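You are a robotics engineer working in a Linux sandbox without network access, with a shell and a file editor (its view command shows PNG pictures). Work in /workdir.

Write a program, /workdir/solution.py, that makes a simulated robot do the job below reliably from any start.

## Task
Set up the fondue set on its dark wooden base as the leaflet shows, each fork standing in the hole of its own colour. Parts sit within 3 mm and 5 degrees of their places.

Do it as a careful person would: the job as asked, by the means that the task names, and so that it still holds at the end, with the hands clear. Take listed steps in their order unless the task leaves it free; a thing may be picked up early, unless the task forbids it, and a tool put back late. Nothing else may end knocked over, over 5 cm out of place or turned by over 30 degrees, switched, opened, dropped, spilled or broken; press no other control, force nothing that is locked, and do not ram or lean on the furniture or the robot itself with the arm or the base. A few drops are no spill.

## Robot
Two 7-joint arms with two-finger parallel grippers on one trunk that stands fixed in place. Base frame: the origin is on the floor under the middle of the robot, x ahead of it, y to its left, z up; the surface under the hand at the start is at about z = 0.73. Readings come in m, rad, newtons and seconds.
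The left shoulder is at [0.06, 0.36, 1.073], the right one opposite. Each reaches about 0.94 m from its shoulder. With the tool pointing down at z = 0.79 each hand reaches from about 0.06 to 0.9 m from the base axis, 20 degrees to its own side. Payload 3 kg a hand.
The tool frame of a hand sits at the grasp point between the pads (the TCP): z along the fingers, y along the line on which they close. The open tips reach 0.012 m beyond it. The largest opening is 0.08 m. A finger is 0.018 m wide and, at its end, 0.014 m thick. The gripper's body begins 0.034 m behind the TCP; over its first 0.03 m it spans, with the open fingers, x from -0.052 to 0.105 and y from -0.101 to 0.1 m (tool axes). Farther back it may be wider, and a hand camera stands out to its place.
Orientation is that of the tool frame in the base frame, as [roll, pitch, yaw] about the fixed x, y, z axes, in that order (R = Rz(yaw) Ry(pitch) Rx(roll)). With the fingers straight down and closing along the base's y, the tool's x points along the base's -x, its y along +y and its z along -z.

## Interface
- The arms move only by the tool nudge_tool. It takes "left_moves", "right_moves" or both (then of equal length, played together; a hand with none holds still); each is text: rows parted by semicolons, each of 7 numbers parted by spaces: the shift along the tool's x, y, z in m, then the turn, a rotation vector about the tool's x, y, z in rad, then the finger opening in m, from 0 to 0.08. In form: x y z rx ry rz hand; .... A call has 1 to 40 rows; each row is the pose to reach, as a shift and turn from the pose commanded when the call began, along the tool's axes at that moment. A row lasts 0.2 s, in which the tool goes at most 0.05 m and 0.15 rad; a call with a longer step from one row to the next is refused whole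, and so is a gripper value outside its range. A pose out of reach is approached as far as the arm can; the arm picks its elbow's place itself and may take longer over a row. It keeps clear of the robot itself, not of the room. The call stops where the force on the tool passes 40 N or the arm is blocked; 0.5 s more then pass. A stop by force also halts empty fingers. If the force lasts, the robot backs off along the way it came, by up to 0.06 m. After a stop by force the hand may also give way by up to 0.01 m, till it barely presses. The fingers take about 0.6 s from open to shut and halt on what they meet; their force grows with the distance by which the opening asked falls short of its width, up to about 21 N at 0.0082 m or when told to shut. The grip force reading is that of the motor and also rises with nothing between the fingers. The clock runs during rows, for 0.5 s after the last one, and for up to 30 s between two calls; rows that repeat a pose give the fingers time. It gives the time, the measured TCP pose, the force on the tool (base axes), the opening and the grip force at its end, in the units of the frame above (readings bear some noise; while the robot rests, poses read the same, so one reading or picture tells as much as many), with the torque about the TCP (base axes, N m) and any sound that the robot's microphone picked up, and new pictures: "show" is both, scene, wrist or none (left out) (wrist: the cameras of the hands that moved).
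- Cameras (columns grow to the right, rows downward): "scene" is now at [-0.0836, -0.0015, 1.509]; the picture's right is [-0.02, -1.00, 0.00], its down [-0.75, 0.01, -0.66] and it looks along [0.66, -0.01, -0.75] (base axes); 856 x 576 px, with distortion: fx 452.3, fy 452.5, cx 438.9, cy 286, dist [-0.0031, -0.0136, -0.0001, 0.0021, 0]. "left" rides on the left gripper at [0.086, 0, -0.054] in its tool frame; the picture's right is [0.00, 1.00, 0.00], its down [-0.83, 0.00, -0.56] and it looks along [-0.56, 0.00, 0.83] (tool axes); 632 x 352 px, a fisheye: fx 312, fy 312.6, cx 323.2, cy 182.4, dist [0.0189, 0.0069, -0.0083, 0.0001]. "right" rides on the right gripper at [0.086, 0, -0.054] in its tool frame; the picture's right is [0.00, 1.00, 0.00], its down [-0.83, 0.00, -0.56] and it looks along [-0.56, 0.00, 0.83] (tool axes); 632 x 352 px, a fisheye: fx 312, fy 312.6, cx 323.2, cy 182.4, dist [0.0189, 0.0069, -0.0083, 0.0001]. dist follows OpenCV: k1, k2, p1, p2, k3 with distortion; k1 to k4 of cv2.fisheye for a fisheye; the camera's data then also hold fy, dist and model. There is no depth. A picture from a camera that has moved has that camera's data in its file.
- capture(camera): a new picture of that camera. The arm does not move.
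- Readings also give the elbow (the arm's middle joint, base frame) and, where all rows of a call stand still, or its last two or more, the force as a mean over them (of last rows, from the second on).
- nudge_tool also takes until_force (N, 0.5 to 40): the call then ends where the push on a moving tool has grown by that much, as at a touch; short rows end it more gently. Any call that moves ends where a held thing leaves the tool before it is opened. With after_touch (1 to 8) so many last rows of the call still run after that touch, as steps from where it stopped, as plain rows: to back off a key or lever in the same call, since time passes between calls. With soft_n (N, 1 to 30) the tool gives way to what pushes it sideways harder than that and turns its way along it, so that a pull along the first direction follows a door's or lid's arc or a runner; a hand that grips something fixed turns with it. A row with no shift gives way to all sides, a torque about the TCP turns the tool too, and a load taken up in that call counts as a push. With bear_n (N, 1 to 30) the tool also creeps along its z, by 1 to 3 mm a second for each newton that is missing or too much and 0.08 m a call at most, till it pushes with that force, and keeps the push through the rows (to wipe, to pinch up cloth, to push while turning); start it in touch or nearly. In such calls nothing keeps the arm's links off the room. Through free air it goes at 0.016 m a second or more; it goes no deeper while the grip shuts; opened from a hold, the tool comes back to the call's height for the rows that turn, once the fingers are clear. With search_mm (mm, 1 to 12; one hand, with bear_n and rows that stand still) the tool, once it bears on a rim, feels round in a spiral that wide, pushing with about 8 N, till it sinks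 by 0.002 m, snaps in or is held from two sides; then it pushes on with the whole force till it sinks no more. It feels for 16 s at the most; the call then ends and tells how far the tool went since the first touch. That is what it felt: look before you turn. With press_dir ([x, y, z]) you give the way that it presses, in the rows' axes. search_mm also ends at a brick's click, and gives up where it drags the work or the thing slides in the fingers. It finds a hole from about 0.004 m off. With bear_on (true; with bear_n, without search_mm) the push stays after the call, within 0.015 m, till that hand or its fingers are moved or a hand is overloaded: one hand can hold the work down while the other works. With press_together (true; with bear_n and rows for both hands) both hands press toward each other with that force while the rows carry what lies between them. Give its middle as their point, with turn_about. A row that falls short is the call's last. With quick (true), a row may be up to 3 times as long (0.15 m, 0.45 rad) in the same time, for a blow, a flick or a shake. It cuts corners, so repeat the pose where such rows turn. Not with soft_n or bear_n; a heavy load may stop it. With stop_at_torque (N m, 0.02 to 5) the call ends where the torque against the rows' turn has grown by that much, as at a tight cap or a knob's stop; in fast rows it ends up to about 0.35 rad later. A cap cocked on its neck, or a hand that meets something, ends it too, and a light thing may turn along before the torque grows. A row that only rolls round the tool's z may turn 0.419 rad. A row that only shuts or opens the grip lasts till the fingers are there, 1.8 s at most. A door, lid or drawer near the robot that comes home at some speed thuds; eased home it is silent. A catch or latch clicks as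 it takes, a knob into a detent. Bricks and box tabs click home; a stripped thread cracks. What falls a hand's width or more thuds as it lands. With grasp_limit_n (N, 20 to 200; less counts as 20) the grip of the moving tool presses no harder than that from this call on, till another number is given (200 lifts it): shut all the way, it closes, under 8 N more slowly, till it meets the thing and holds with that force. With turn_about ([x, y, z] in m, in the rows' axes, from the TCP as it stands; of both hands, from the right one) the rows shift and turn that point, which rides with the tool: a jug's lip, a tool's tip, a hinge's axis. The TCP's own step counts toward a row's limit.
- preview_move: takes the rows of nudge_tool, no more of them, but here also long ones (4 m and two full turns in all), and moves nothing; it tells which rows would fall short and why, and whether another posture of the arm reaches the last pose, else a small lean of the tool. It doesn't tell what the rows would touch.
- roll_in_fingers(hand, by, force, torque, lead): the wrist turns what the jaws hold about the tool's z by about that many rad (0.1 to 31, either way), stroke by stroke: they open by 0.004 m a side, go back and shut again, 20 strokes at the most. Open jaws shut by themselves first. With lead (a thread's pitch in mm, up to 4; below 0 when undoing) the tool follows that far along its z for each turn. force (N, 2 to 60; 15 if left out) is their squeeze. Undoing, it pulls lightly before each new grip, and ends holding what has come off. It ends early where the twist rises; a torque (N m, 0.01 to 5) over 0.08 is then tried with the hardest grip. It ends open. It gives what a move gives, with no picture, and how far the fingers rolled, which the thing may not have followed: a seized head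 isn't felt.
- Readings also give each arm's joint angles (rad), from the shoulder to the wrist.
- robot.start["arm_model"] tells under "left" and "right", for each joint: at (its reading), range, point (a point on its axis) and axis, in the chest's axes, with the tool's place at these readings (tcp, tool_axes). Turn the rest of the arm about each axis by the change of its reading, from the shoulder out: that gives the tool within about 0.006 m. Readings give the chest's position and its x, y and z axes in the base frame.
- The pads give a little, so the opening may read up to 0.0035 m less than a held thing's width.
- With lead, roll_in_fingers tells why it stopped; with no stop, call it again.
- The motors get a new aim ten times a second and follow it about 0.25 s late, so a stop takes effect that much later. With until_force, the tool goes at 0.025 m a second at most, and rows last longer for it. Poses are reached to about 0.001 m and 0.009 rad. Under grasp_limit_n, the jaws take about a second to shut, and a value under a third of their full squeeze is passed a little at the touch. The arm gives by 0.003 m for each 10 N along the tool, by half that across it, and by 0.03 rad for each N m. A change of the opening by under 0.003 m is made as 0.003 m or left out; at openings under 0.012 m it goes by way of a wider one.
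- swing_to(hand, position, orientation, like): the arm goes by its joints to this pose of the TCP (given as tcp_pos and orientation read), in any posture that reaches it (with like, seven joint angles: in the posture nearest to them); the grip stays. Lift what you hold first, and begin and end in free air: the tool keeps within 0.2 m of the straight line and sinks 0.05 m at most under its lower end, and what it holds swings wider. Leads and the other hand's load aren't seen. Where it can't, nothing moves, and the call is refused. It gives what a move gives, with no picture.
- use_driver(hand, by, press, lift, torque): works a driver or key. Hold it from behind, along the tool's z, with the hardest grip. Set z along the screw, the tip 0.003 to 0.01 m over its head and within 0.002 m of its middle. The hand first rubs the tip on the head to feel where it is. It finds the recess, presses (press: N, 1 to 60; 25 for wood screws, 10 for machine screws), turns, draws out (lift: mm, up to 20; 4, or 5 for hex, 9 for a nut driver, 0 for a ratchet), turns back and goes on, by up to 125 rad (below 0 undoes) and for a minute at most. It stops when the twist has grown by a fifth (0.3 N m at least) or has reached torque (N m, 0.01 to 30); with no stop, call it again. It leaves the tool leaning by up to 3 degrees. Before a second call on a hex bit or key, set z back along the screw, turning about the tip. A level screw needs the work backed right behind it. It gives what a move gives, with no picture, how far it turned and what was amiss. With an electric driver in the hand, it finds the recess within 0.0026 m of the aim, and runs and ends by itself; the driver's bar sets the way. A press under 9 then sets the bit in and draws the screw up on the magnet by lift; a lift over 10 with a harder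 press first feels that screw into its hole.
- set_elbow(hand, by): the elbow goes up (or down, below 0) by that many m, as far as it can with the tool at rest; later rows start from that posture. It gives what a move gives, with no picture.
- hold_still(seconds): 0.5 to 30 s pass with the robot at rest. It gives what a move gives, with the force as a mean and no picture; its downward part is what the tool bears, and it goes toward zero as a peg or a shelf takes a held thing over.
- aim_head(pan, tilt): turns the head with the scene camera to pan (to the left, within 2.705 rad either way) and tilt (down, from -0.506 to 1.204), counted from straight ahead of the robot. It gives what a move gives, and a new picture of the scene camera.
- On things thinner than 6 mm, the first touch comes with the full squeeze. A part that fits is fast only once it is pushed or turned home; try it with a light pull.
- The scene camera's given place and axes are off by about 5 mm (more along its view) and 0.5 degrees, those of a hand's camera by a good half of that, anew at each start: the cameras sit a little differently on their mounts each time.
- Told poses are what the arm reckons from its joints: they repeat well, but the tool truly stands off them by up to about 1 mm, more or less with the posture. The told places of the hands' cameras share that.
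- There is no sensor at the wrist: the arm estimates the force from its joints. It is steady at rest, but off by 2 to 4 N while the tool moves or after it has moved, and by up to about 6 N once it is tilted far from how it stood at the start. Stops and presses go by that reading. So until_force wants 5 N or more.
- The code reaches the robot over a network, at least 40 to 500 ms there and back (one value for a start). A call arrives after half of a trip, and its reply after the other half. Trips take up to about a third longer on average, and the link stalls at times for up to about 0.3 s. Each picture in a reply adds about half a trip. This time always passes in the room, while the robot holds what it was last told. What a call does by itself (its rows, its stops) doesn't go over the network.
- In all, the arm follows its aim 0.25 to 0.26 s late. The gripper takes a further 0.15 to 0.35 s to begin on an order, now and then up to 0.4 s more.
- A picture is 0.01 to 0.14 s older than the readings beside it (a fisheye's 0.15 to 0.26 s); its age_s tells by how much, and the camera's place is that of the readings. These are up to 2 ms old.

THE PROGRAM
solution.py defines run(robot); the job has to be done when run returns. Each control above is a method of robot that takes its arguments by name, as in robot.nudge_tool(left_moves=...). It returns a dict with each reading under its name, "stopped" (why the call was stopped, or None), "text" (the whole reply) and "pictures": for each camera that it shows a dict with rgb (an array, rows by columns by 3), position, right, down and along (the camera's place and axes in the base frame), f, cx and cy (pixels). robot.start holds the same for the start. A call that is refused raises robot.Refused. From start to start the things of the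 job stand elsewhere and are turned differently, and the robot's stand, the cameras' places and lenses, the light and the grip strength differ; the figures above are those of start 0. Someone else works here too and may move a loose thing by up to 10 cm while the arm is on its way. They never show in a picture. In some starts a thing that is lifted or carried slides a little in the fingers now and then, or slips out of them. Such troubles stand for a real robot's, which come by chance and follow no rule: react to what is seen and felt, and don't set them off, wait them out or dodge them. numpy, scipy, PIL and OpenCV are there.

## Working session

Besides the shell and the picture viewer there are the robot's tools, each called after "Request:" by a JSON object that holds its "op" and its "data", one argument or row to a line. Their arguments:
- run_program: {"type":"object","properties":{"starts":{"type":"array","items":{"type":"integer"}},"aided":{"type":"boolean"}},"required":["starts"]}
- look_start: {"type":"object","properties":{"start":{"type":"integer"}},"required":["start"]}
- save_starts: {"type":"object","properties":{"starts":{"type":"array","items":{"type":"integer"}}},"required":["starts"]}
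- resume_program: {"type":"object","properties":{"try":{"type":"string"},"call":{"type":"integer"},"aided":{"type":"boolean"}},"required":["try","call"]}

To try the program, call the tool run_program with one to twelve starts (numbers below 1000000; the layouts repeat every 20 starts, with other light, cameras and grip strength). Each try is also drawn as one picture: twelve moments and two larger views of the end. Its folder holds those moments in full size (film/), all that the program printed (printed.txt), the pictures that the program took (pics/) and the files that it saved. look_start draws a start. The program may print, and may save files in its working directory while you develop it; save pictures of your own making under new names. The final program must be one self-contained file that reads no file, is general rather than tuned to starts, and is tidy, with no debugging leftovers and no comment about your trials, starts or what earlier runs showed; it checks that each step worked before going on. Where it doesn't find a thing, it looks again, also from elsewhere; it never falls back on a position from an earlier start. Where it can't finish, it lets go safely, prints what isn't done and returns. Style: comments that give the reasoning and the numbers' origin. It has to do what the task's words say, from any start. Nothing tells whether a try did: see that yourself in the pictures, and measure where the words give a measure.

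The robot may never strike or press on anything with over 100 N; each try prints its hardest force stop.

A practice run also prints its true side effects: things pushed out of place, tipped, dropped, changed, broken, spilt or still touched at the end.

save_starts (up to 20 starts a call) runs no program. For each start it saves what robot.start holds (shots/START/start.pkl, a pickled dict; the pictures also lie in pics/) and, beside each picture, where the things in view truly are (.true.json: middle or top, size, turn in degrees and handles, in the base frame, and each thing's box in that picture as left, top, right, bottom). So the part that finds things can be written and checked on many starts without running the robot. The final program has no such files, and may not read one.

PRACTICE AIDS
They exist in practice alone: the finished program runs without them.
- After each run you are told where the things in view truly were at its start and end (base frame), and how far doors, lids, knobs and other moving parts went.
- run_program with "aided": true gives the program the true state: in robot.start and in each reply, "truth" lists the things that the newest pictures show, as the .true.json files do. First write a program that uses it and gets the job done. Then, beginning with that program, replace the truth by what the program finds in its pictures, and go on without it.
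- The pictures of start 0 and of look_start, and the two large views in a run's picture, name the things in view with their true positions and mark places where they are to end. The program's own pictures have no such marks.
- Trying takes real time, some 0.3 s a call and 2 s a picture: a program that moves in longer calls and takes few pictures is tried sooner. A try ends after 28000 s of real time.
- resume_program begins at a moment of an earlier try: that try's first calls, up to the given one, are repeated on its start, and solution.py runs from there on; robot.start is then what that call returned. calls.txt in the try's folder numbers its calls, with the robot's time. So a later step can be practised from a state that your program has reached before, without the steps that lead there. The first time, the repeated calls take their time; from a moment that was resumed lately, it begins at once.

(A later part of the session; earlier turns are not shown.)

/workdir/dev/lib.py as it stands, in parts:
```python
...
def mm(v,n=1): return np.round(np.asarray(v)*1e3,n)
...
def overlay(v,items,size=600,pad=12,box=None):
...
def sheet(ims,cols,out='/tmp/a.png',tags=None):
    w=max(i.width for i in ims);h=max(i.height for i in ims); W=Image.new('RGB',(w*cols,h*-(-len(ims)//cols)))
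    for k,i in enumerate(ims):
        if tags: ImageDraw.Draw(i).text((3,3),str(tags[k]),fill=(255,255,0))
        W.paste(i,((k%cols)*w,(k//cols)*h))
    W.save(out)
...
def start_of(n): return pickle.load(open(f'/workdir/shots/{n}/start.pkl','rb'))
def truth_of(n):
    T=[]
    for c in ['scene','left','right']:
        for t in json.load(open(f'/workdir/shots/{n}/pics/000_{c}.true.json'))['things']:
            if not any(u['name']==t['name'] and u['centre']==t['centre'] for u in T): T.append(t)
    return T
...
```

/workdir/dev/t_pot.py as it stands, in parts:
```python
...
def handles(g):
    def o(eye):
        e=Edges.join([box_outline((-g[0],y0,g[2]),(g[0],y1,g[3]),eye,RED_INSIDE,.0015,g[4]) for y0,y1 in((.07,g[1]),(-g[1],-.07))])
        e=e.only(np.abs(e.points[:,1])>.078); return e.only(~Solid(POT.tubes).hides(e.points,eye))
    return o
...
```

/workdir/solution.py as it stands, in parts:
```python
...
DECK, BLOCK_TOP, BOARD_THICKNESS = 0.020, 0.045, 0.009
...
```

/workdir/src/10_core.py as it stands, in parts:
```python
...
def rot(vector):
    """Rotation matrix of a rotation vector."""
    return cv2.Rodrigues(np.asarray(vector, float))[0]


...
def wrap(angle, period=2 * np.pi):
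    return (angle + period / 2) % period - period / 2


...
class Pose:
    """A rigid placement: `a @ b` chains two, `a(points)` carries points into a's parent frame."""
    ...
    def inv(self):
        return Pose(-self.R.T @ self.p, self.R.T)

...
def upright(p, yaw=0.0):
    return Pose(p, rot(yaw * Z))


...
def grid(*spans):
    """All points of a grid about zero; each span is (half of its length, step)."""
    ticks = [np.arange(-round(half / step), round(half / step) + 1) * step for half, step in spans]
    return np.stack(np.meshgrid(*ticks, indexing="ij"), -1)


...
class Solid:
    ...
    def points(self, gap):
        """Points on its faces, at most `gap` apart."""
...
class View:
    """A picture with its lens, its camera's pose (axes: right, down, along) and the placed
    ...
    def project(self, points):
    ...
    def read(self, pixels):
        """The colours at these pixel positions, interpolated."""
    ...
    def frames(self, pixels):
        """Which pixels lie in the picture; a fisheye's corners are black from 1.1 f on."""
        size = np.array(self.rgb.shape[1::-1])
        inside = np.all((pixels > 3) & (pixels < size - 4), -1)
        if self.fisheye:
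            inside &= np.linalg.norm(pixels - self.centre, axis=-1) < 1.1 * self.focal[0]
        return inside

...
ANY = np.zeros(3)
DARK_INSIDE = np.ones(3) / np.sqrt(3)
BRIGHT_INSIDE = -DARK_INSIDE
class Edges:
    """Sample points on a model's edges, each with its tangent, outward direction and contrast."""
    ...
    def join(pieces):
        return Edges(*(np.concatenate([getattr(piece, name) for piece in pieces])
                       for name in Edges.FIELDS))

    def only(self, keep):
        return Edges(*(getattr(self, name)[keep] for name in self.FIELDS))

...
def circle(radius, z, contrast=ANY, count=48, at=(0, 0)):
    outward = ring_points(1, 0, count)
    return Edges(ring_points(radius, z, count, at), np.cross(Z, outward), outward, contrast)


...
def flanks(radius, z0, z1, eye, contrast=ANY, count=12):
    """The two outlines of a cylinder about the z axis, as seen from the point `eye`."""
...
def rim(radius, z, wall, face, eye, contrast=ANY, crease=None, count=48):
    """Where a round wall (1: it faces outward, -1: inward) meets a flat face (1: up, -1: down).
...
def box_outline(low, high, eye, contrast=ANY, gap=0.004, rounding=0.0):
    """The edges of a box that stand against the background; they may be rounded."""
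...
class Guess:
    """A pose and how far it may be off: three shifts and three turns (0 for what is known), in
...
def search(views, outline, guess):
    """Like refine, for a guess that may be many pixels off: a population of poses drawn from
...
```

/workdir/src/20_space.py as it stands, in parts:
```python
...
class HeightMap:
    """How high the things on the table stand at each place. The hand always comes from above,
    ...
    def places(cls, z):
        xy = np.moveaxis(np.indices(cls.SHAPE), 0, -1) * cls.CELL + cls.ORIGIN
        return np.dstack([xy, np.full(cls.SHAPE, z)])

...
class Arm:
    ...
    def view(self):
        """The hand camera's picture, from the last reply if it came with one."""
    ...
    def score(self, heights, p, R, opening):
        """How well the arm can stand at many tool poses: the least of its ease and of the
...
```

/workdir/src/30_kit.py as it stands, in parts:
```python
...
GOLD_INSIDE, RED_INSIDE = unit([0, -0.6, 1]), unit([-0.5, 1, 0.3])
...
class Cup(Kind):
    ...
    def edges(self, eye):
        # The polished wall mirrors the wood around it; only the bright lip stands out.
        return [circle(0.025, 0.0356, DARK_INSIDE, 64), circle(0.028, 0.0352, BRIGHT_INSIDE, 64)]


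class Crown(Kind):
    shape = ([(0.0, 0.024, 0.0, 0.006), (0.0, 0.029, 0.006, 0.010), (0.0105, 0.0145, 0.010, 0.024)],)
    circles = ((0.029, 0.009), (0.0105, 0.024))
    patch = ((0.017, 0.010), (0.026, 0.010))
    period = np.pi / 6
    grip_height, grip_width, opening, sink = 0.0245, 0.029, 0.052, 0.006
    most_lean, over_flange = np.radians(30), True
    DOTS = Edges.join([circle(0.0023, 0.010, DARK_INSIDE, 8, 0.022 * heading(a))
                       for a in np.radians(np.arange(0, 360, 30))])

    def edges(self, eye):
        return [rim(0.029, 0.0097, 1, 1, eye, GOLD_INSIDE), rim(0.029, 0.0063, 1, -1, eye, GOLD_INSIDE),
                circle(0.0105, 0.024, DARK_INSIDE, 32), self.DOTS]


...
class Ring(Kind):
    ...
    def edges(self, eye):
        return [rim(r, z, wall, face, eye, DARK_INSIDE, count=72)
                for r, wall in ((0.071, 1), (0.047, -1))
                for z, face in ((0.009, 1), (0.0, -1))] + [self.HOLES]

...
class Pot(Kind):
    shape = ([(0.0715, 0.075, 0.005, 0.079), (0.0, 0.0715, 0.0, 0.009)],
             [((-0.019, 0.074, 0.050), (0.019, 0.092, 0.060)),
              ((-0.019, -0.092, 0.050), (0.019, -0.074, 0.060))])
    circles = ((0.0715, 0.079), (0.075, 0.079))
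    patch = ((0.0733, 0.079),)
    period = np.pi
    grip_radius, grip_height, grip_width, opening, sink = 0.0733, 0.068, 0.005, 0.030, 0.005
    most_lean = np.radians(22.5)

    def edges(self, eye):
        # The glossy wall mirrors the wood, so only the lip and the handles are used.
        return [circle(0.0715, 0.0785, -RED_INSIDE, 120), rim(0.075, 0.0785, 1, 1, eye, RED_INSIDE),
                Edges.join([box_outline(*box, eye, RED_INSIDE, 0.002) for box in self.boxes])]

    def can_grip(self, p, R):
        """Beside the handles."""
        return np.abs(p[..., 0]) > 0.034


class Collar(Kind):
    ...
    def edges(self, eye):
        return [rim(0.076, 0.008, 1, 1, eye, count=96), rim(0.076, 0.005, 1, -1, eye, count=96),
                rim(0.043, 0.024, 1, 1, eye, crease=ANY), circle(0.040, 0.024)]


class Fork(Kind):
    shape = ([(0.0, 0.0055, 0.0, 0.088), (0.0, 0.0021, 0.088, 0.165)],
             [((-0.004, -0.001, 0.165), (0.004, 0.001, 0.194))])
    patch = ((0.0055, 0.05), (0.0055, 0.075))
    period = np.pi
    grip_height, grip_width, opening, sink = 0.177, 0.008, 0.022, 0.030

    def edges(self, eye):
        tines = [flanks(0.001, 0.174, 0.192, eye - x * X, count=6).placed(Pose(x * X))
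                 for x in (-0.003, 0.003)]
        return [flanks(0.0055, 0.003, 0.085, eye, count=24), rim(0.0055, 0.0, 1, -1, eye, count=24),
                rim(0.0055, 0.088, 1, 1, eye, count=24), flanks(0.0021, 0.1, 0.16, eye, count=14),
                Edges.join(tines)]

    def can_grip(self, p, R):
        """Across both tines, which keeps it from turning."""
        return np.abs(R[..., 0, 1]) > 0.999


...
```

View /tmp/b.png

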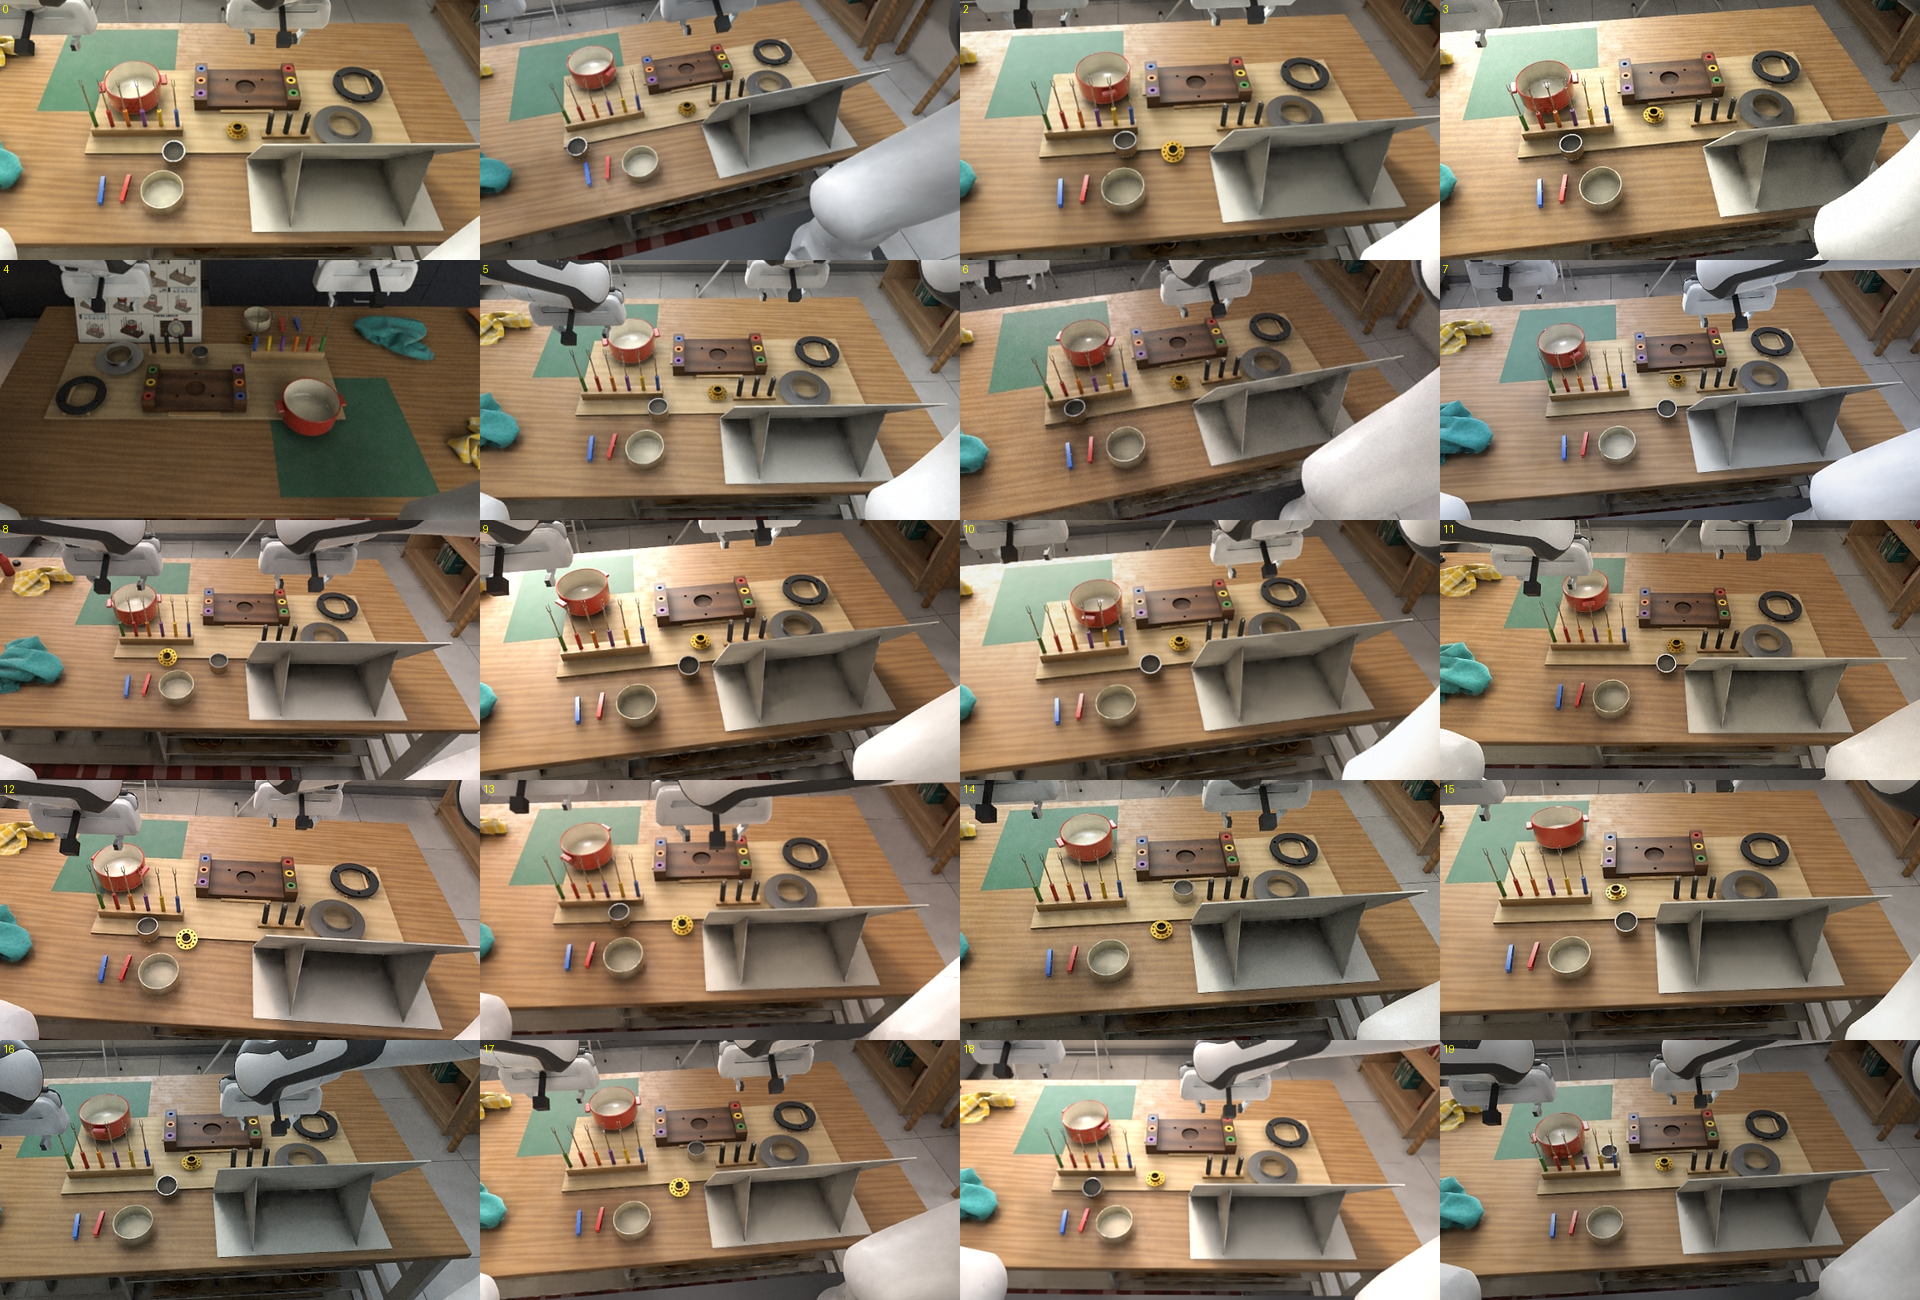

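View /tmp/a.png

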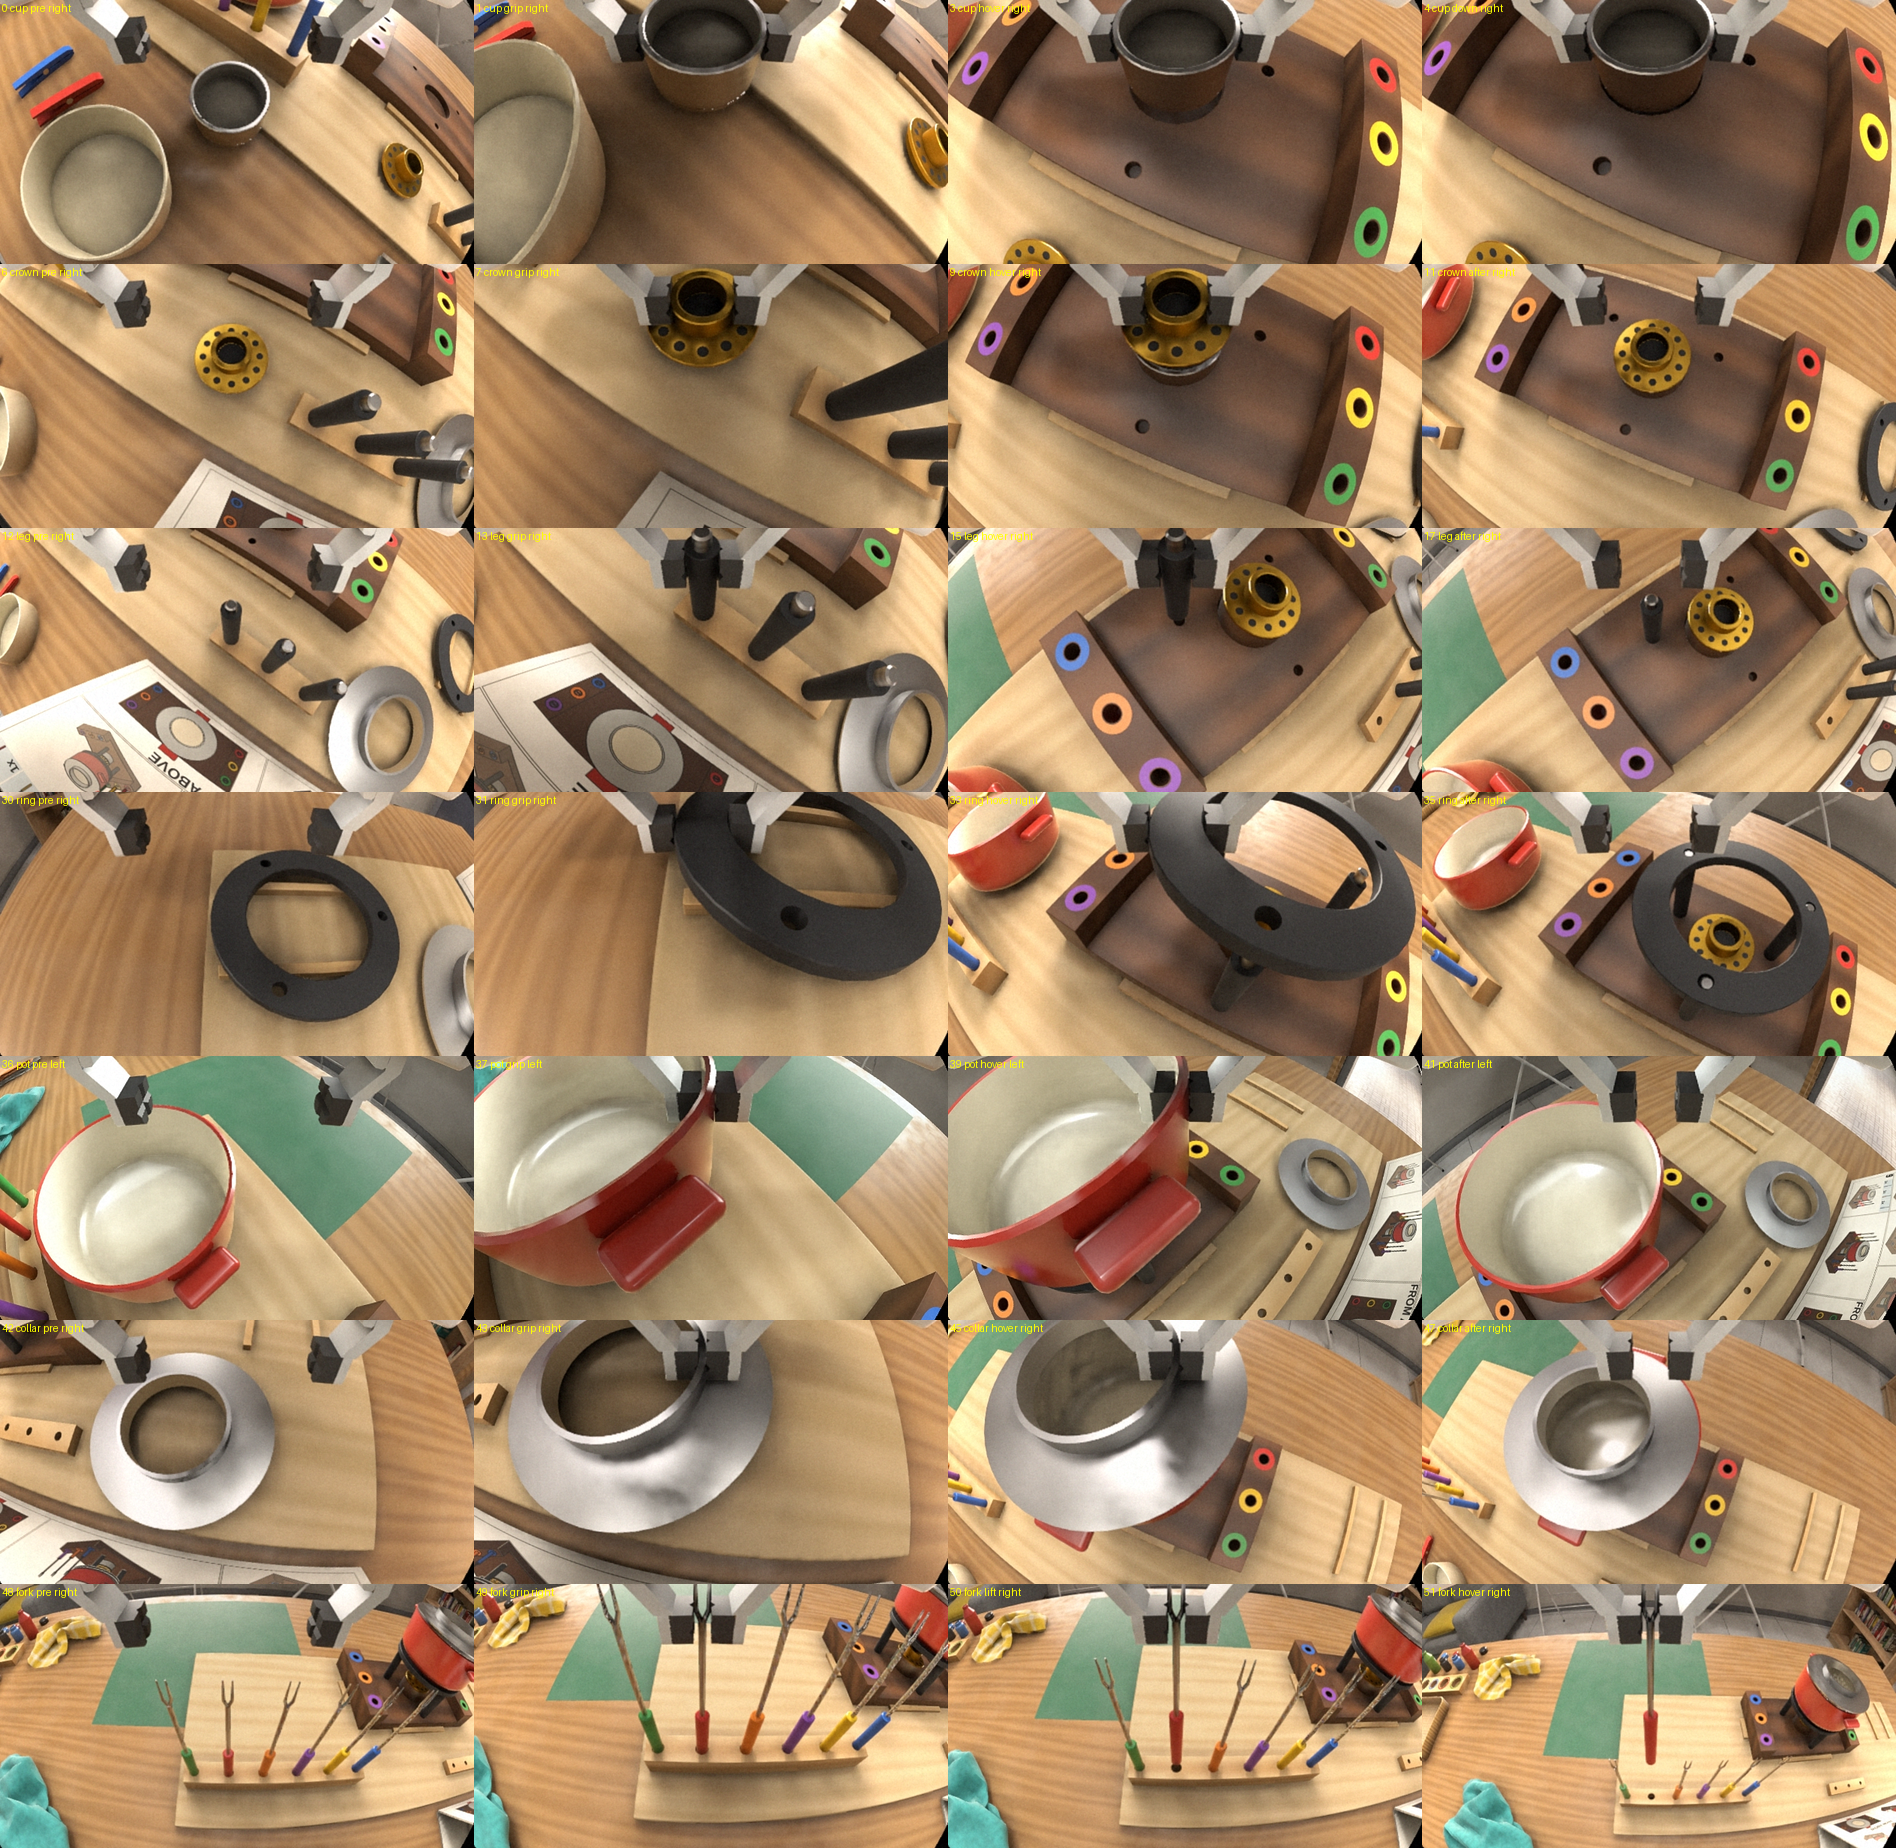

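```bash
cd /workdir && python - <<'E'
import re
p='src/30_kit.py'; s=open(p).read()
s=s.replace("circle(0.028, 0.0352, BRIGHT_INSIDE, 64)","circle(0.028, 0.0349, BRIGHT_INSIDE, 64)")
s=s.replace("circle(0.0023, 0.010, DARK_INSIDE, 8,","circle(0.0025, 0.010, DARK_INSIDE, 8,")
s=s.replace("""[rim(0.029, 0.0097, 1, 1, eye, GOLD_INSIDE), rim(0.029, 0.0063, 1, -1, eye, GOLD_INSIDE),
                circle(0.0105, 0.024, DARK_INSIDE, 32), self.DOTS]""","""[rim(0.0288, 0.009, 1, 1, eye, GOLD_INSIDE), rim(0.0288, 0.0067, 1, -1, eye, GOLD_INSIDE),
                circle(0.01075, 0.0235, DARK_INSIDE, 32), self.DOTS]""")
s=s.replace("for z, face in ((0.009, 1), (0.0, -1))] + [self.HOLES]","for z, face in ((0.0086, 1), (0.0005, -1))] + [self.HOLES]")
s=s.replace("""[((-0.019, 0.074, 0.050), (0.019, 0.092, 0.060)),
              ((-0.019, -0.092, 0.050), (0.019, -0.074, 0.060))])""","""[((-0.0194, 0.070, 0.0565), (0.0194, 0.092, 0.0652)),
              ((-0.0194, -0.092, 0.0565), (0.0194, -0.070, 0.0652))])""")
s=s.replace("""        return [circle(0.0715, 0.0785, -RED_INSIDE, 120), rim(0.075, 0.0785, 1, 1, eye, RED_INSIDE),
                Edges.join([box_outline(*box, eye, RED_INSIDE, 0.002) for box in self.boxes])]""","""        handles = Edges.join([box_outline(*box, eye, RED_INSIDE, 0.0015, 0.0032) for box in self.boxes])
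        return [circle(0.0715, 0.0785, -RED_INSIDE, 160),
                handles.only(np.abs(handles.points[:, 1]) > 0.078)]""")
s=s.replace("""        return [rim(0.076, 0.008, 1, 1, eye, count=96), rim(0.076, 0.005, 1, -1, eye, count=96),
                rim(0.043, 0.024, 1, 1, eye, crease=ANY), circle(0.040, 0.024)]""","""        return [rim(0.076, 0.008, 1, 1, eye, count=96), rim(0.076, 0.006, 1, -1, eye, count=96),
                rim(0.043, 0.0235, 1, 1, eye, crease=ANY), circle(0.0399, 0.0235)]""")
s=s.replace("shape = ([(0.0, 0.0055, 0.0, 0.088), (0.0, 0.0021, 0.088, 0.165)],","shape = ([(0.0, 0.0053, 0.0, 0.088), (0.0, 0.002, 0.088, 0.165)],")
s=s.replace("patch = ((0.0055, 0.05), (0.0055, 0.075))","patch = ((0.0053, 0.05), (0.0053, 0.075))")
s=s.replace("""[flanks(0.0055, 0.003, 0.085, eye, count=24), rim(0.0055, 0.0, 1, -1, eye, count=24),
                rim(0.0055, 0.088, 1, 1, eye, count=24), flanks(0.0021, 0.1, 0.16, eye, count=14),""","""[flanks(0.0053, 0.003, 0.085, eye, count=24), rim(0.0053, 0.0, 1, -1, eye, count=24),
                rim(0.0053, 0.088, 1, 1, eye, count=24), flanks(0.002, 0.1, 0.16, eye, count=14),""")
open(p,'w').write(s)
E
python dev/t_outl.py
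```

```text
0.9675878991103373 [ 1.23  2.66 -1.38] 0.057088375091552734
0.8886193678915478 [-1.21 -1.   -4.87] 0.04815030097961426
   cup 0 [452.5  91.3 736.4] tilt [-14.5  -1.6] yaw -26.1 sup 0.82 1.00 0.1s
   cup 1 [452.7  90.5 736.7] tilt [-15.4  -0.2] yaw -26.0 sup 0.85 0.77 0.1s
   cup 2 [452.4  90.  736.9] tilt [-15.2   0.4] yaw -26.0 sup 0.76 0.77 0.1s
   cup 3 [452.8  90.5 736.9] tilt [-15.5   0.1] yaw -25.9 sup 0.84 0.79 0.1s
   cup 4 [452.9  90.8 736.8] tilt [-15.5  -0.2] yaw -25.9 sup 0.83 0.79 0.1s
   piece 0 out -0.00 z +0.00 n 232 sup 0.92 mad 0.19
   piece 1 out -0.06 z -0.04 n 228 sup 0.69 mad 0.47
   crown 6 [525.7 -70.1 738.6] tilt [-0.  -0.5] yaw 90.1 sup 0.96 1.00 0.1s
   crown 7 [525.2 -69.4 738.6] tilt [-0.2 -0.3] yaw 90.1 sup 0.90 0.65 0.1s
   crown 8 [525.3 -69.3 738.5] tilt [-0.4 -0.3] yaw 90.2 sup 0.93 0.64 0.1s
   crown 9 [525.1 -69.5 738.7] tilt [-0.4 -0.1] yaw 90.1 sup 0.89 0.65 0.1s
   crown 10 [525.1 -69.5 738.7] tilt [-0.3 -0.2] yaw 90.3 sup 0.94 0.64 0.1s
   piece 0 out -0.02 z +0.43 n 47 sup 0.90 mad 0.15
   piece 1 out +0.02 z +0.04 n 80 sup 0.83 mad 0.23
   piece 2 out +0.03 z -0.31 n 160 sup 0.99 mad 0.14
   piece 3 out +0.06 z +0.00 n 257 sup 0.96 mad 0.15
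   leg 12 [ 516.  -149.9  742. ] tilt [-0.4 -0.1] yaw 90.0 sup 0.91 1.00 0.1s
   leg 13 [ 515.1 -149.3  742.4] tilt [-0.7 -0.2] yaw 90.1 sup 0.80 1.00 0.1s
   leg 14 [ 515.2 -149.3  742.6] tilt [-0.8 -0.3] yaw 90.1 sup 0.77 1.00 0.1s
   leg 15 [ 515.4 -149.2  742.4] tilt [-0.8 -0.3] yaw 90.1 sup 0.71 1.00 0.1s
   leg 16 [ 515.2 -149.5  742.4] tilt [-0.7 -0. ] yaw 90.1 sup 0.79 1.00 0.1s
   piece 0 out -0.03 z +0.00 n 240 sup 0.76 mad 0.30
   piece 1 out -0.04 z -0.00 n 75 sup 0.92 mad 0.10
   piece 2 out +0.04 z +0.00 n 140 sup 0.79 mad 0.19
   ring 30 [ 694.4 -431.1  745.9] tilt [0.1 0.2] yaw 90.0 sup 0.90 0.99 0.1s
   ring 31 [ 694.1 -430.9  746.4] tilt [0.1 0.3] yaw 89.8 sup 0.78 0.73 0.1s
   ring 32 [ 694.1 -430.9  746.4] tilt [0.1 0.2] yaw 89.7 sup 0.92 0.72 0.1s
   ring 33 [ 694.1 -430.9  746.3] tilt [0.1 0.2] yaw 89.9 sup 0.75 0.73 0.1s
   ring 34 [ 694.1 -430.9  746.4] tilt [0.1 0.1] yaw 89.8 sup 0.67 0.73 0.1s
   piece 0 out -0.00 z -0.00 n 178 sup 0.81 mad 0.12
   piece 1 out +0.02 z +0.32 n 95 sup 0.87 mad 0.18
   piece 2 out +0.09 z -0.08 n 125 sup 0.57 mad 0.43
   piece 3 out -0.18 z -0.17 n 170 sup 0.77 mad 0.20
   piece 4 out +0.07 z +0.12 n 220 sup 0.96 mad 0.22
   pot 36 [647.1 211.9 739.4] tilt [0.  0.2] yaw -169.1 sup 0.99 0.93 0.1s
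   pot 37 [647.9 212.3 739.9] tilt [-0.  -0.1] yaw -169.4 sup 0.82 0.46 0.1s
   pot 38 [649.5 210.6 737.6] tilt [-1.4  1.1] yaw -169.3 sup 0.81 0.50 0.1s
   pot 39 [650.6 211.5 736.8] tilt [-1.9  1. ] yaw -169.9 sup 0.77 0.50 0.1s
   pot 40 [650.1 211.9 737.4] tilt [-1.6  0.7] yaw -169.8 sup 0.78 0.50 0.1s
   piece 0 out -0.00 z -0.00 n 400 sup 0.83 mad 0.13
   piece 1 out +0.30 z +1.09 n 146 sup 0.98 mad 0.14
   collar 42 [ 537.7 -350.6  739.5] tilt [-0.1  0. ] yaw 90.0 sup 0.87 0.95 0.1s
   collar 43 [ 536.9 -351.3  739.5] tilt [-0.  -0.1] yaw 90.3 sup 0.87 0.68 0.1s
   collar 44 [ 537.3 -351.6  739.1] tilt [0.  0.6] yaw 90.2 sup 0.86 0.68 0.1s
   collar 45 [ 537.4 -351.5  738.6] tilt [0.2 0.7] yaw 90.2 sup 0.85 0.69 0.1s
   collar 46 [ 536.4 -350.7  741. ] tilt [ 1.6 -2.1] yaw 90.0 sup 0.86 0.68 0.1s
   piece 0 out +0.00 z +0.00 n 282 sup 0.95 mad 0.09
   piece 1 out -0.09 z +0.98 n 66 sup 1.00 mad 0.13
   piece 2 out -0.04 z -0.44 n 182 sup 0.69 mad 0.14
   piece 3 out -0.08 z -0.33 n 177 sup 0.90 mad 0.12
   fork 48 [525.2 252.5 739. ] tilt [-0.1  0.1] yaw 90.0 sup 0.98 0.75 0.1s
   fork 49 [525.4 252.2 738. ] tilt [-0.1 -0.1] yaw 89.8 sup 0.78 0.96 0.1s
   fork 50 [526.7 252.2 737.3] tilt [-0.6 -0.1] yaw 89.8 sup 0.98 0.96 0.1s
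   piece 0 out -0.08 z +0.00 n 128 sup 0.88 mad 0.13
   piece 1 out -0.17 z -0.00 n 24 sup 0.70 mad 0.42
   piece 2 out +0.05 z +0.00 n 30 sup 1.00 mad 0.10
   piece 3 out -0.05 z -0.00 n 84 sup 1.00 mad 0.16
   piece 4 out -0.10 z +0.00 n 28 sup 0.86 mad 0.31
```

Request:
{"op": "save_starts", "data": {
  "starts": [20,21,22,23,24,25,26,27,28,29,30,31,32,33,34,35,36,37,38,39]
}}

```text
shots/20: start.pkl, pics/000_scene.true.json, pics/000_right.true.json, pics/000_left.true.json
shots/21: start.pkl, pics/000_scene.true.json, pics/000_right.true.json, pics/000_left.true.json
shots/22: start.pkl, pics/000_scene.true.json, pics/000_right.true.json, pics/000_left.true.json
shots/23: start.pkl, pics/000_scene.true.json, pics/000_right.true.json, pics/000_left.true.json
shots/24: start.pkl, pics/000_scene.true.json, pics/000_right.true.json, pics/000_left.true.json
shots/25: start.pkl, pics/000_scene.true.json, pics/000_right.true.json, pics/000_left.true.json
shots/26: start.pkl, pics/000_scene.true.json, pics/000_right.true.json, pics/000_left.true.json
shots/27: start.pkl, pics/000_scene.true.json, pics/000_right.true.json, pics/000_left.true.json
shots/28: start.pkl, pics/000_scene.true.json, pics/000_right.true.json, pics/000_left.true.json
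shots/29: start.pkl, pics/000_scene.true.json, pics/000_right.true.json, pics/000_left.true.json
shots/30: start.pkl, pics/000_scene.true.json, pics/000_right.true.json, pics/000_left.true.json
shots/31: start.pkl, pics/000_scene.true.json, pics/000_right.true.json, pics/000_left.true.json
shots/32: start.pkl, pics/000_scene.true.json, pics/000_right.true.json, pics/000_left.true.json
shots/33: start.pkl, pics/000_scene.true.json, pics/000_right.true.json, pics/000_left.true.json
shots/34: start.pkl, pics/000_scene.true.json, pics/000_right.true.json, pics/000_left.true.json
shots/35: start.pkl, pics/000_scene.true.json, pics/000_right.true.json, pics/000_left.true.json
shots/36: start.pkl, pics/000_scene.true.json, pics/000_right.true.json, pics/000_left.true.json
shots/37: start.pkl, pics/000_scene.true.json, pics/000_right.true.json, pics/000_left.true.json
shots/38: start.pkl, pics/000_scene.true.json, pics/000_right.true.json, pics/000_left.true.json
shots/39: start.pkl, pics/000_scene.true.json, pics/000_right.true.json, pics/000_left.true.json
```

```bash
cd /workdir && cat > src/40_table.py <<'E'


# ---------------------------------------------------------------------------------------------
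# Finding things, and what is known of the table
# ---------------------------------------------------------------------------------------------

TABLE_LEVEL = 0.73              # as given; the base's fit then tells it more finely


def from_above(view, z):
    """The picture redrawn on the height map's cells, as if all that it shows lay at height z."""
    pixels = view.project(HeightMap.places(z))
    return view.read(pixels), view.frames(pixels)


def peaks(scores, count):
    """The cells of the highest peaks that stand at least 2 cm apart."""
    cells = np.argwhere((scores >= cv2.dilate(scores, np.ones((17, 17)))) & (scores > 0))
    return [tuple(cell) for cell in cells[np.argsort(-scores[tuple(cells.T)])[:count]]]


def cell_place(cell, z):
    return np.append(HeightMap.ORIGIN + np.multiply(cell, HeightMap.CELL), z)


def base_guesses(view):
    """Poses at which a dark rectangle of the base's size lies on something lighter."""
    picture, framed = from_above(view, TABLE_LEVEL + BOARD_THICKNESS + DECK)
    shade = np.log(picture.mean(-1) + 10)
    yaws, scores = np.radians(np.arange(0, 180, 6)), []
    for yaw in yaws:
        offsets = grid((0.2, HeightMap.CELL), (0.2, HeightMap.CELL)) @ rot(yaw * Z)[:2, :2]
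        beyond = np.max(np.abs(offsets) - BLOCKS[1][1][:2], -1)
        inside, around = beyond < 0, (beyond > 0.01) & (beyond < 0.04)
        dark, light, squares = (cv2.filter2D(image, -1, mask / mask.sum()) for image, mask in (
            (shade, inside), (shade, around), (shade ** 2, inside)))
        scores.append((light - dark) / np.sqrt(squares - dark ** 2 + 0.1) * framed)
    return [upright(cell_place(cell, TABLE_LEVEL + BOARD_THICKNESS),
                    yaws[np.argmax([score[cell] for score in scores])] + end)
            for cell in peaks(np.max(scores, 0), 3) for end in (0, np.pi)]


def round_guesses(view, kind, level, count):
    """Places at which edges run round the circles of a kind of part standing on `level`."""
    votes = 0
    for radius, z in kind.circles:
        picture, framed = from_above(view, level + z)
        shade = cv2.GaussianBlur(np.log(picture + 25), (0, 0), 0.7)
        slope = cv2.Sobel(shade, -1, 0, 1) + 1j * cv2.Sobel(shade, -1, 1, 0)
        # Squaring a slope doubles its angle, so it counts the same whichever side is lighter.
        edges = np.sum(slope ** 2, -1) / (np.sum(np.abs(slope) ** 2, -1) + 0.5) * framed
        offsets = grid(*[(radius + 0.008, HeightMap.CELL)] * 2) @ [1, 1j]
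        band = np.exp(-0.5 * ((np.abs(offsets) - radius) / 0.002) ** 2)
        ring = band / band.sum() * np.exp(2j * np.angle(offsets))
        votes = (votes + cv2.filter2D(edges.real.astype(np.float32), -1, ring.real)
                 + cv2.filter2D(edges.imag.astype(np.float32), -1, ring.imag))
    return [cell_place(cell, level) for cell in peaks(votes, count)]
E
cat > dev/t_find.py <<'E'
exec(open('/workdir/dev/lib.py').read())
ims=[];tags=[];OUT={}
for n in eval(sys.argv[1]):
    st=start_of(n); v=View(st['pictures']['scene']); T=truth_of(n); t0=time.time()
    fits=[search([v],base_outline,Guess(g,[.012,.012,.004,0,0,.05])) for g in base_guesses(v)]
    f=max(fits,key=lambda f:f.support); tb=[t for t in T if t['name']=='fondue base'][0]
    lf=search([v],leaflet_outline,Guess(f.pose@upright([-.2,.327,-.009],np.pi),[.02,.02,0,0,0,.05]))
    print(n,np.round([g.support for g in fits],2),mm(f.pose.p-[*tb['centre'][:2],.739]),'%.1f'%np.degrees(f.pose.yaw),'leaflet %.2f %.2f'%(lf.support,lf.in_view),mm(f.pose.inv()(lf.pose.p)),'%.1f'%np.degrees(wrap(lf.pose.yaw-f.pose.yaw-np.pi)),'%.1fs'%(time.time()-t0))
    ims.append(overlay(v,[(base_outline,f.pose),(leaflet_outline,lf.pose)],900,box=[200,130,800,480])); tags.append(n); OUT[n]=(f.pose.p,f.pose.R,lf.pose.p,lf.pose.R)
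sheet(ims[:6],2,tags=tags); pickle.dump(OUT,open('/tmp/bases.pkl','wb'))
E
python dev/t_find.py "range(40)"
```

```text
0 [0.82 0.62 0.14 0.14 0.13 0.12] [ 2.1 -2.6 -9.4] 89.3 leaflet 0.54 1.00 [-201.4  324.8   -9. ] -0.0 2.8sTraceback (most recent call last):
  File "/workdir/dev/t_find.py", line 6, in <module>
    f=max(fits,key=lambda f:f.support); tb=[t for t in T if t['name']=='fondue base'][0]
                                           ~~~~~~~~~~~~~~~~~~~~~~~~~~~~~~~~~~~~~~~~~~^^^
IndexError: list index out of range
```

```bash
cd /workdir && python - <<'E'
exec(open('/workdir/dev/lib.py').read())
for n in (0,1,2,4): print(n,[(t['name'],t['centre'],t['yaw']) for t in truth_of(n) if t['name'] not in ('fondue fork','stand leg')])
E
```

```text
0 [('burner cup', [0.447, 0.09, 0.754], -26.0), ('burner crown', [0.525, -0.07, 0.751], 90.0), ('pot ring', [0.695, -0.43, 0.751], 90.0), ('cheese pot', [0.647, 0.211, 0.779], -169.0), ('splash collar', [0.537, -0.35, 0.751], 90.0), ('fondue parts board', [0.615, -0.1, 0.749], 90.0), ('fondue base', [0.677, -0.1, 0.761], 90.0)]
1 [('burner cup', [0.485, 0.174, 0.753], -177.0), ('burner crown', [0.558, -0.161, 0.751], 37.0), ('pot ring', [0.745, -0.53, 0.751], 90.0), ('cheese pot', [0.785, 0.111, 0.779], 134.0), ('splash collar', [0.587, -0.45, 0.751], 90.0), ('fondue leaflet', [0.4, -0.4, 0.863], 90.0), ('fondue parts board', [0.665, -0.2, 0.749], 90.0)]
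2 [('burner cup', [0.517, 0.054, 0.757], -14.0), ('burner crown', [0.493, -0.062, 0.747], -62.0), ('pot ring', [0.745, -0.48, 0.751], 90.0), ('cheese pot', [0.737, 0.11, 0.779], 102.0), ('splash collar', [0.587, -0.4, 0.751], 90.0), ('fondue leaflet', [0.398, -0.364, 0.863], 90.0), ('fondue parts board', [0.665, -0.15, 0.749], 90.0)]
4 [('burner cup', [0.713, 0.04, 0.757], -103.0), ('burner crown', [0.809, -0.124, 0.747], 44.0), ('pot ring', [0.555, 0.38, 0.751], -90.0), ('cheese pot', [0.484, -0.259, 0.779], -173.0), ('splash collar', [0.713, 0.3, 0.751], -90.0), ('fondue base', [0.573, 0.05, 0.761], -90.0), ('fondue leaflet', [0.9, 0.25, 0.863], -90.0)]
```

```bash
cd /workdir && cat >> dev/lib.py <<'E'
def true_base(n):
    T=truth_of(n%20)+truth_of(n%20+20); b=[t for t in T if t['name']=='pot ring'][0]
    return upright([*b['centre'][:2],0.739],np.radians(b['yaw']))@Pose([0.33,0.018,0])
def true_things(n):
    T=[]
    for t in truth_of(n%20)+truth_of(n%20+20):
        if not any(u['name']==t['name'] and np.linalg.norm(np.subtract(u['centre'],t['centre']))<.01 for u in T): T.append(t)
    return T
E
sed -i "s/; tb=\[t for t in T if t\['name'\]=='fondue base'\]\[0\]//; s/f.pose.p-\[\*tb\['centre'\]\[:2\],.739\]/f.pose.p-true_base(n).p/" dev/t_find.py && python dev/t_find.py "range(40)"
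```

```text
0 [0.82 0.62 0.14 0.14 0.13 0.12] [ 2.1 -2.6 -9.4] 89.3 leaflet 0.54 1.00 [-201.4  324.8   -9. ] -0.0 2.7s
1 [0.12 0.12 0.1  0.09 0.82 0.37] [ 5.2 -3.7 -6.9] 90.3 leaflet 0.53 1.00 [-198.8  326.3   -9. ] -0.3 2.6s
2 [0.13 0.16 0.09 0.1  0.12 0.13] [-506.3  -93.3    2.2] -79.7 leaflet 0.29 1.00 [-189.7  346.1   -9. ] -3.3 2.6s
3 [0.12 0.11 0.17 0.15 0.2  0.18] [-591.6  -24.9    0.3] 6.0 leaflet 0.11 0.42 [-106.3  258.1   -9. ] -3.8 2.5s
4 [0.15 0.14 0.19 0.19 0.13 0.12] [ 477.4 -143.2    0.6] -87.1 leaflet 0.18 1.00 [-185.1  331.    -9. ] 2.6 2.4s
5 [0.08 0.1  0.12 0.14 0.8  0.65] [-1.5 12.6  0.2] 90.3 leaflet 0.60 1.00 [-201.1  326.1   -9. ] -0.1 2.4s
6 [0.17 0.16 0.12 0.12 0.14 0.14] [ 414.4 -802.    -0.1] 90.9 leaflet 0.19 1.00 [-191.9  338.8   -9. ] -6.5 2.4s
7 [0.1  0.12 0.16 0.17 0.07 0.08] [ 266.  -828.5   -3.1] -179.5 leaflet 0.17 1.00 [-213.1  251.7   -9. ] -1.4 2.5s
8 [0.23 0.2  0.19 0.16 0.23 0.2 ] [-536.2  102.6    1.8] 90.1 leaflet 0.00 0.00 [-200.  327.   -9.] 0.0 2.4s
9 [0.09 0.09 0.17 0.12 0.2  0.13] [ 381.9 1015.7    2.5] 92.5 leaflet 0.40 0.91 [-206.4  342.5   -9. ] -2.4 2.5s
10 [0.15 0.16 0.14 0.09 0.16 0.16] [ 486.8 -130.6    3.2] -17.3 leaflet 0.09 1.00 [-226.5  355.7   -9. ] -2.9 2.5s
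11 [0.08 0.07 0.07 0.08 0.13 0.12] [442.  959.3  -1.9] 50.4 leaflet 0.30 1.00 [-196.   350.1   -9. ] -4.7 2.5s
12 [0.16 0.14 0.12 0.12 0.16 0.17] [-320.5 -173.9   -2.7] -91.3 leaflet 0.48 1.00 [-256.8  306.3   -9. ] 1.3 2.5s
13 [0.05 0.05 0.16 0.14 0.15 0.13] [ 331.7 -962.     2.4] 91.2 leaflet 0.16 0.23 [-203.1  326.5   -9. ] -0.2 2.5s
14 [0.19 0.18 0.15 0.12 0.18 0.12] [-520.9 -116.2    1.4] 91.2 leaflet 0.00 0.00 [-200.  327.   -9.] 0.0 2.4s
15 [0.13 0.07 0.14 0.13 0.16 0.12] [-537.1  301.5   -1.4] 89.3 leaflet 0.00 0.00 [-200.  327.   -9.] 0.0 2.5s
16 [0.09 0.12 0.19 0.17 0.25 0.19] [-553.3   50.7   -3. ] 89.9 leaflet 0.00 0.00 [-200.  327.   -9.] 0.0 2.6s
17 [0.17 0.14 0.14 0.1  0.15 0.16] [ 467.9 -888.1    4.5] 87.0 leaflet 0.28 0.84 [-160.5  372.5   -9. ] 2.9 2.6s
18 [0.08 0.11 0.09 0.09 0.14 0.16] [ 382.7 -927.5   -3.3] -174.2 leaflet 0.15 1.00 [-236.9  320.1   -9. ] -1.0 2.6s
19 [0.1  0.11 0.13 0.13 0.18 0.18] [ 428.  -921.9    2.7] 4.2 leaflet 0.34 1.00 [-240.9  338.9   -9. ] -3.7 2.5s
20 [0.86 0.66 0.19 0.19 0.19 0.15] [ 3.4  2.5 -2.3] 89.8 leaflet 0.51 1.00 [-200.4  325.9   -9. ] -0.1 2.5s
21 [0.12 0.1  0.08 0.11 0.13 0.13] [-537.3  -24.5   -1.5] -84.0 leaflet 0.35 1.00 [-151.6  369.9   -9. ] -2.3 2.6s
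22 [0.16 0.17 0.08 0.12 0.12 0.13] [-538.8 -106.8    0.4] -94.2 leaflet 0.39 1.00 [-199.7  331.9   -9. ] 0.9 2.6s
23 [0.18 0.14 0.21 0.13 0.13 0.12] [-541.9  -18.5    0.6] 90.2 leaflet 0.17 0.29 [-200.   325.9   -9. ] 0.7 2.5s
24 [0.14 0.16 0.16 0.16 0.11 0.09] [ 482.9 -155.     1.2] 90.0 leaflet 0.27 1.00 [-208.8  328.1   -9. ] 1.6 2.6s
25 [0.81 0.64 0.19 0.16 0.18 0.14] [ 3.2 -8.3 -2.4] 90.3 leaflet 0.50 1.00 [-201.1  325.8   -9. ] -0.2 2.6s
26 [0.18 0.13 0.85 0.66 0.13 0.13] [  0.4  -0.4 -12.2] 89.7 leaflet 0.46 1.00 [-201.6  325.2   -9. ] -0.1 2.7s
27 [0.11 0.14 0.07 0.08 0.12 0.11] [617.8 682.3  -0.8] -179.4 leaflet 0.41 1.00 [-178.1  240.2   -9. ] 9.7 2.6s
28 [0.17 0.14 0.12 0.09 0.13 0.15] [383.6 997.5  -0.9] 90.9 leaflet 0.45 1.00 [-212.5  355.1   -9. ] 1.5 2.7s
29 [0.15 0.12 0.14 0.14 0.16 0.14] [ 376.7 -797.4   -1. ] 87.6 leaflet 0.29 0.89 [-134.6  350.6   -9. ] 5.5 2.6s
30 [0.14 0.16 0.19 0.19 0.19 0.15] [-543.3   78.6    0.8] 89.9 leaflet 0.31 0.54 [-220.2  283.5   -9. ] -0.1 2.6s
31 [0.16 0.16 0.17 0.18 0.16 0.13] [ 479.1 -808.6   -6.2] -89.7 leaflet 0.21 1.00 [-190.2  295.5   -9. ] -0.5 2.6s
32 [0.11 0.11 0.13 0.11 0.1  0.1 ] [450.2 988.4   0.7] 60.1 leaflet 0.16 1.00 [-190.5  314.1   -9. ] -4.5 2.6s
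33 [0.12 0.12 0.1  0.07 0.21 0.17] [509.4 957.2  -0.2] 69.7 leaflet 0.35 1.00 [-196.4  253.5   -9. ] -1.2 2.5s
34 [0.16 0.16 0.14 0.14 0.13 0.14] [ 472.3 -853.5   -0.9] -88.5 leaflet 0.26 1.00 [-251.7  349.9   -9. ] 1.3 2.6s
35 [0.15 0.13 0.11 0.13 0.24 0.21] [-257.3 -171.1   -3.6] 90.1 leaflet 0.26 0.99 [-166.9  332.6   -9. ] -0.0 2.5s
36 [0.18 0.15 0.2  0.14 0.18 0.17] [-543.    36.     1.3] 90.0 leaflet 0.00 0.00 [-200.  327.   -9.] 0.0 2.5s
37 [0.14 0.12 0.14 0.1  0.11 0.1 ] [420.5 936.8  -5.6] 3.8 leaflet 0.33 0.59 [-161.1  314.2   -9. ] 0.7 2.5s
38 [0.15 0.14 0.03 0.04 0.11 0.11] [ 262.6 -959.1    2. ] 93.3 leaflet 0.15 0.24 [-193.4  314.1   -9. ] -0.8 2.5s
39 [0.2  0.15 0.18 0.18 0.2  0.22] [-279.1 -179.2   -2.3] -89.5 leaflet 0.33 1.00 [-255.2  286.2   -9. ] 1.9 2.6s
```

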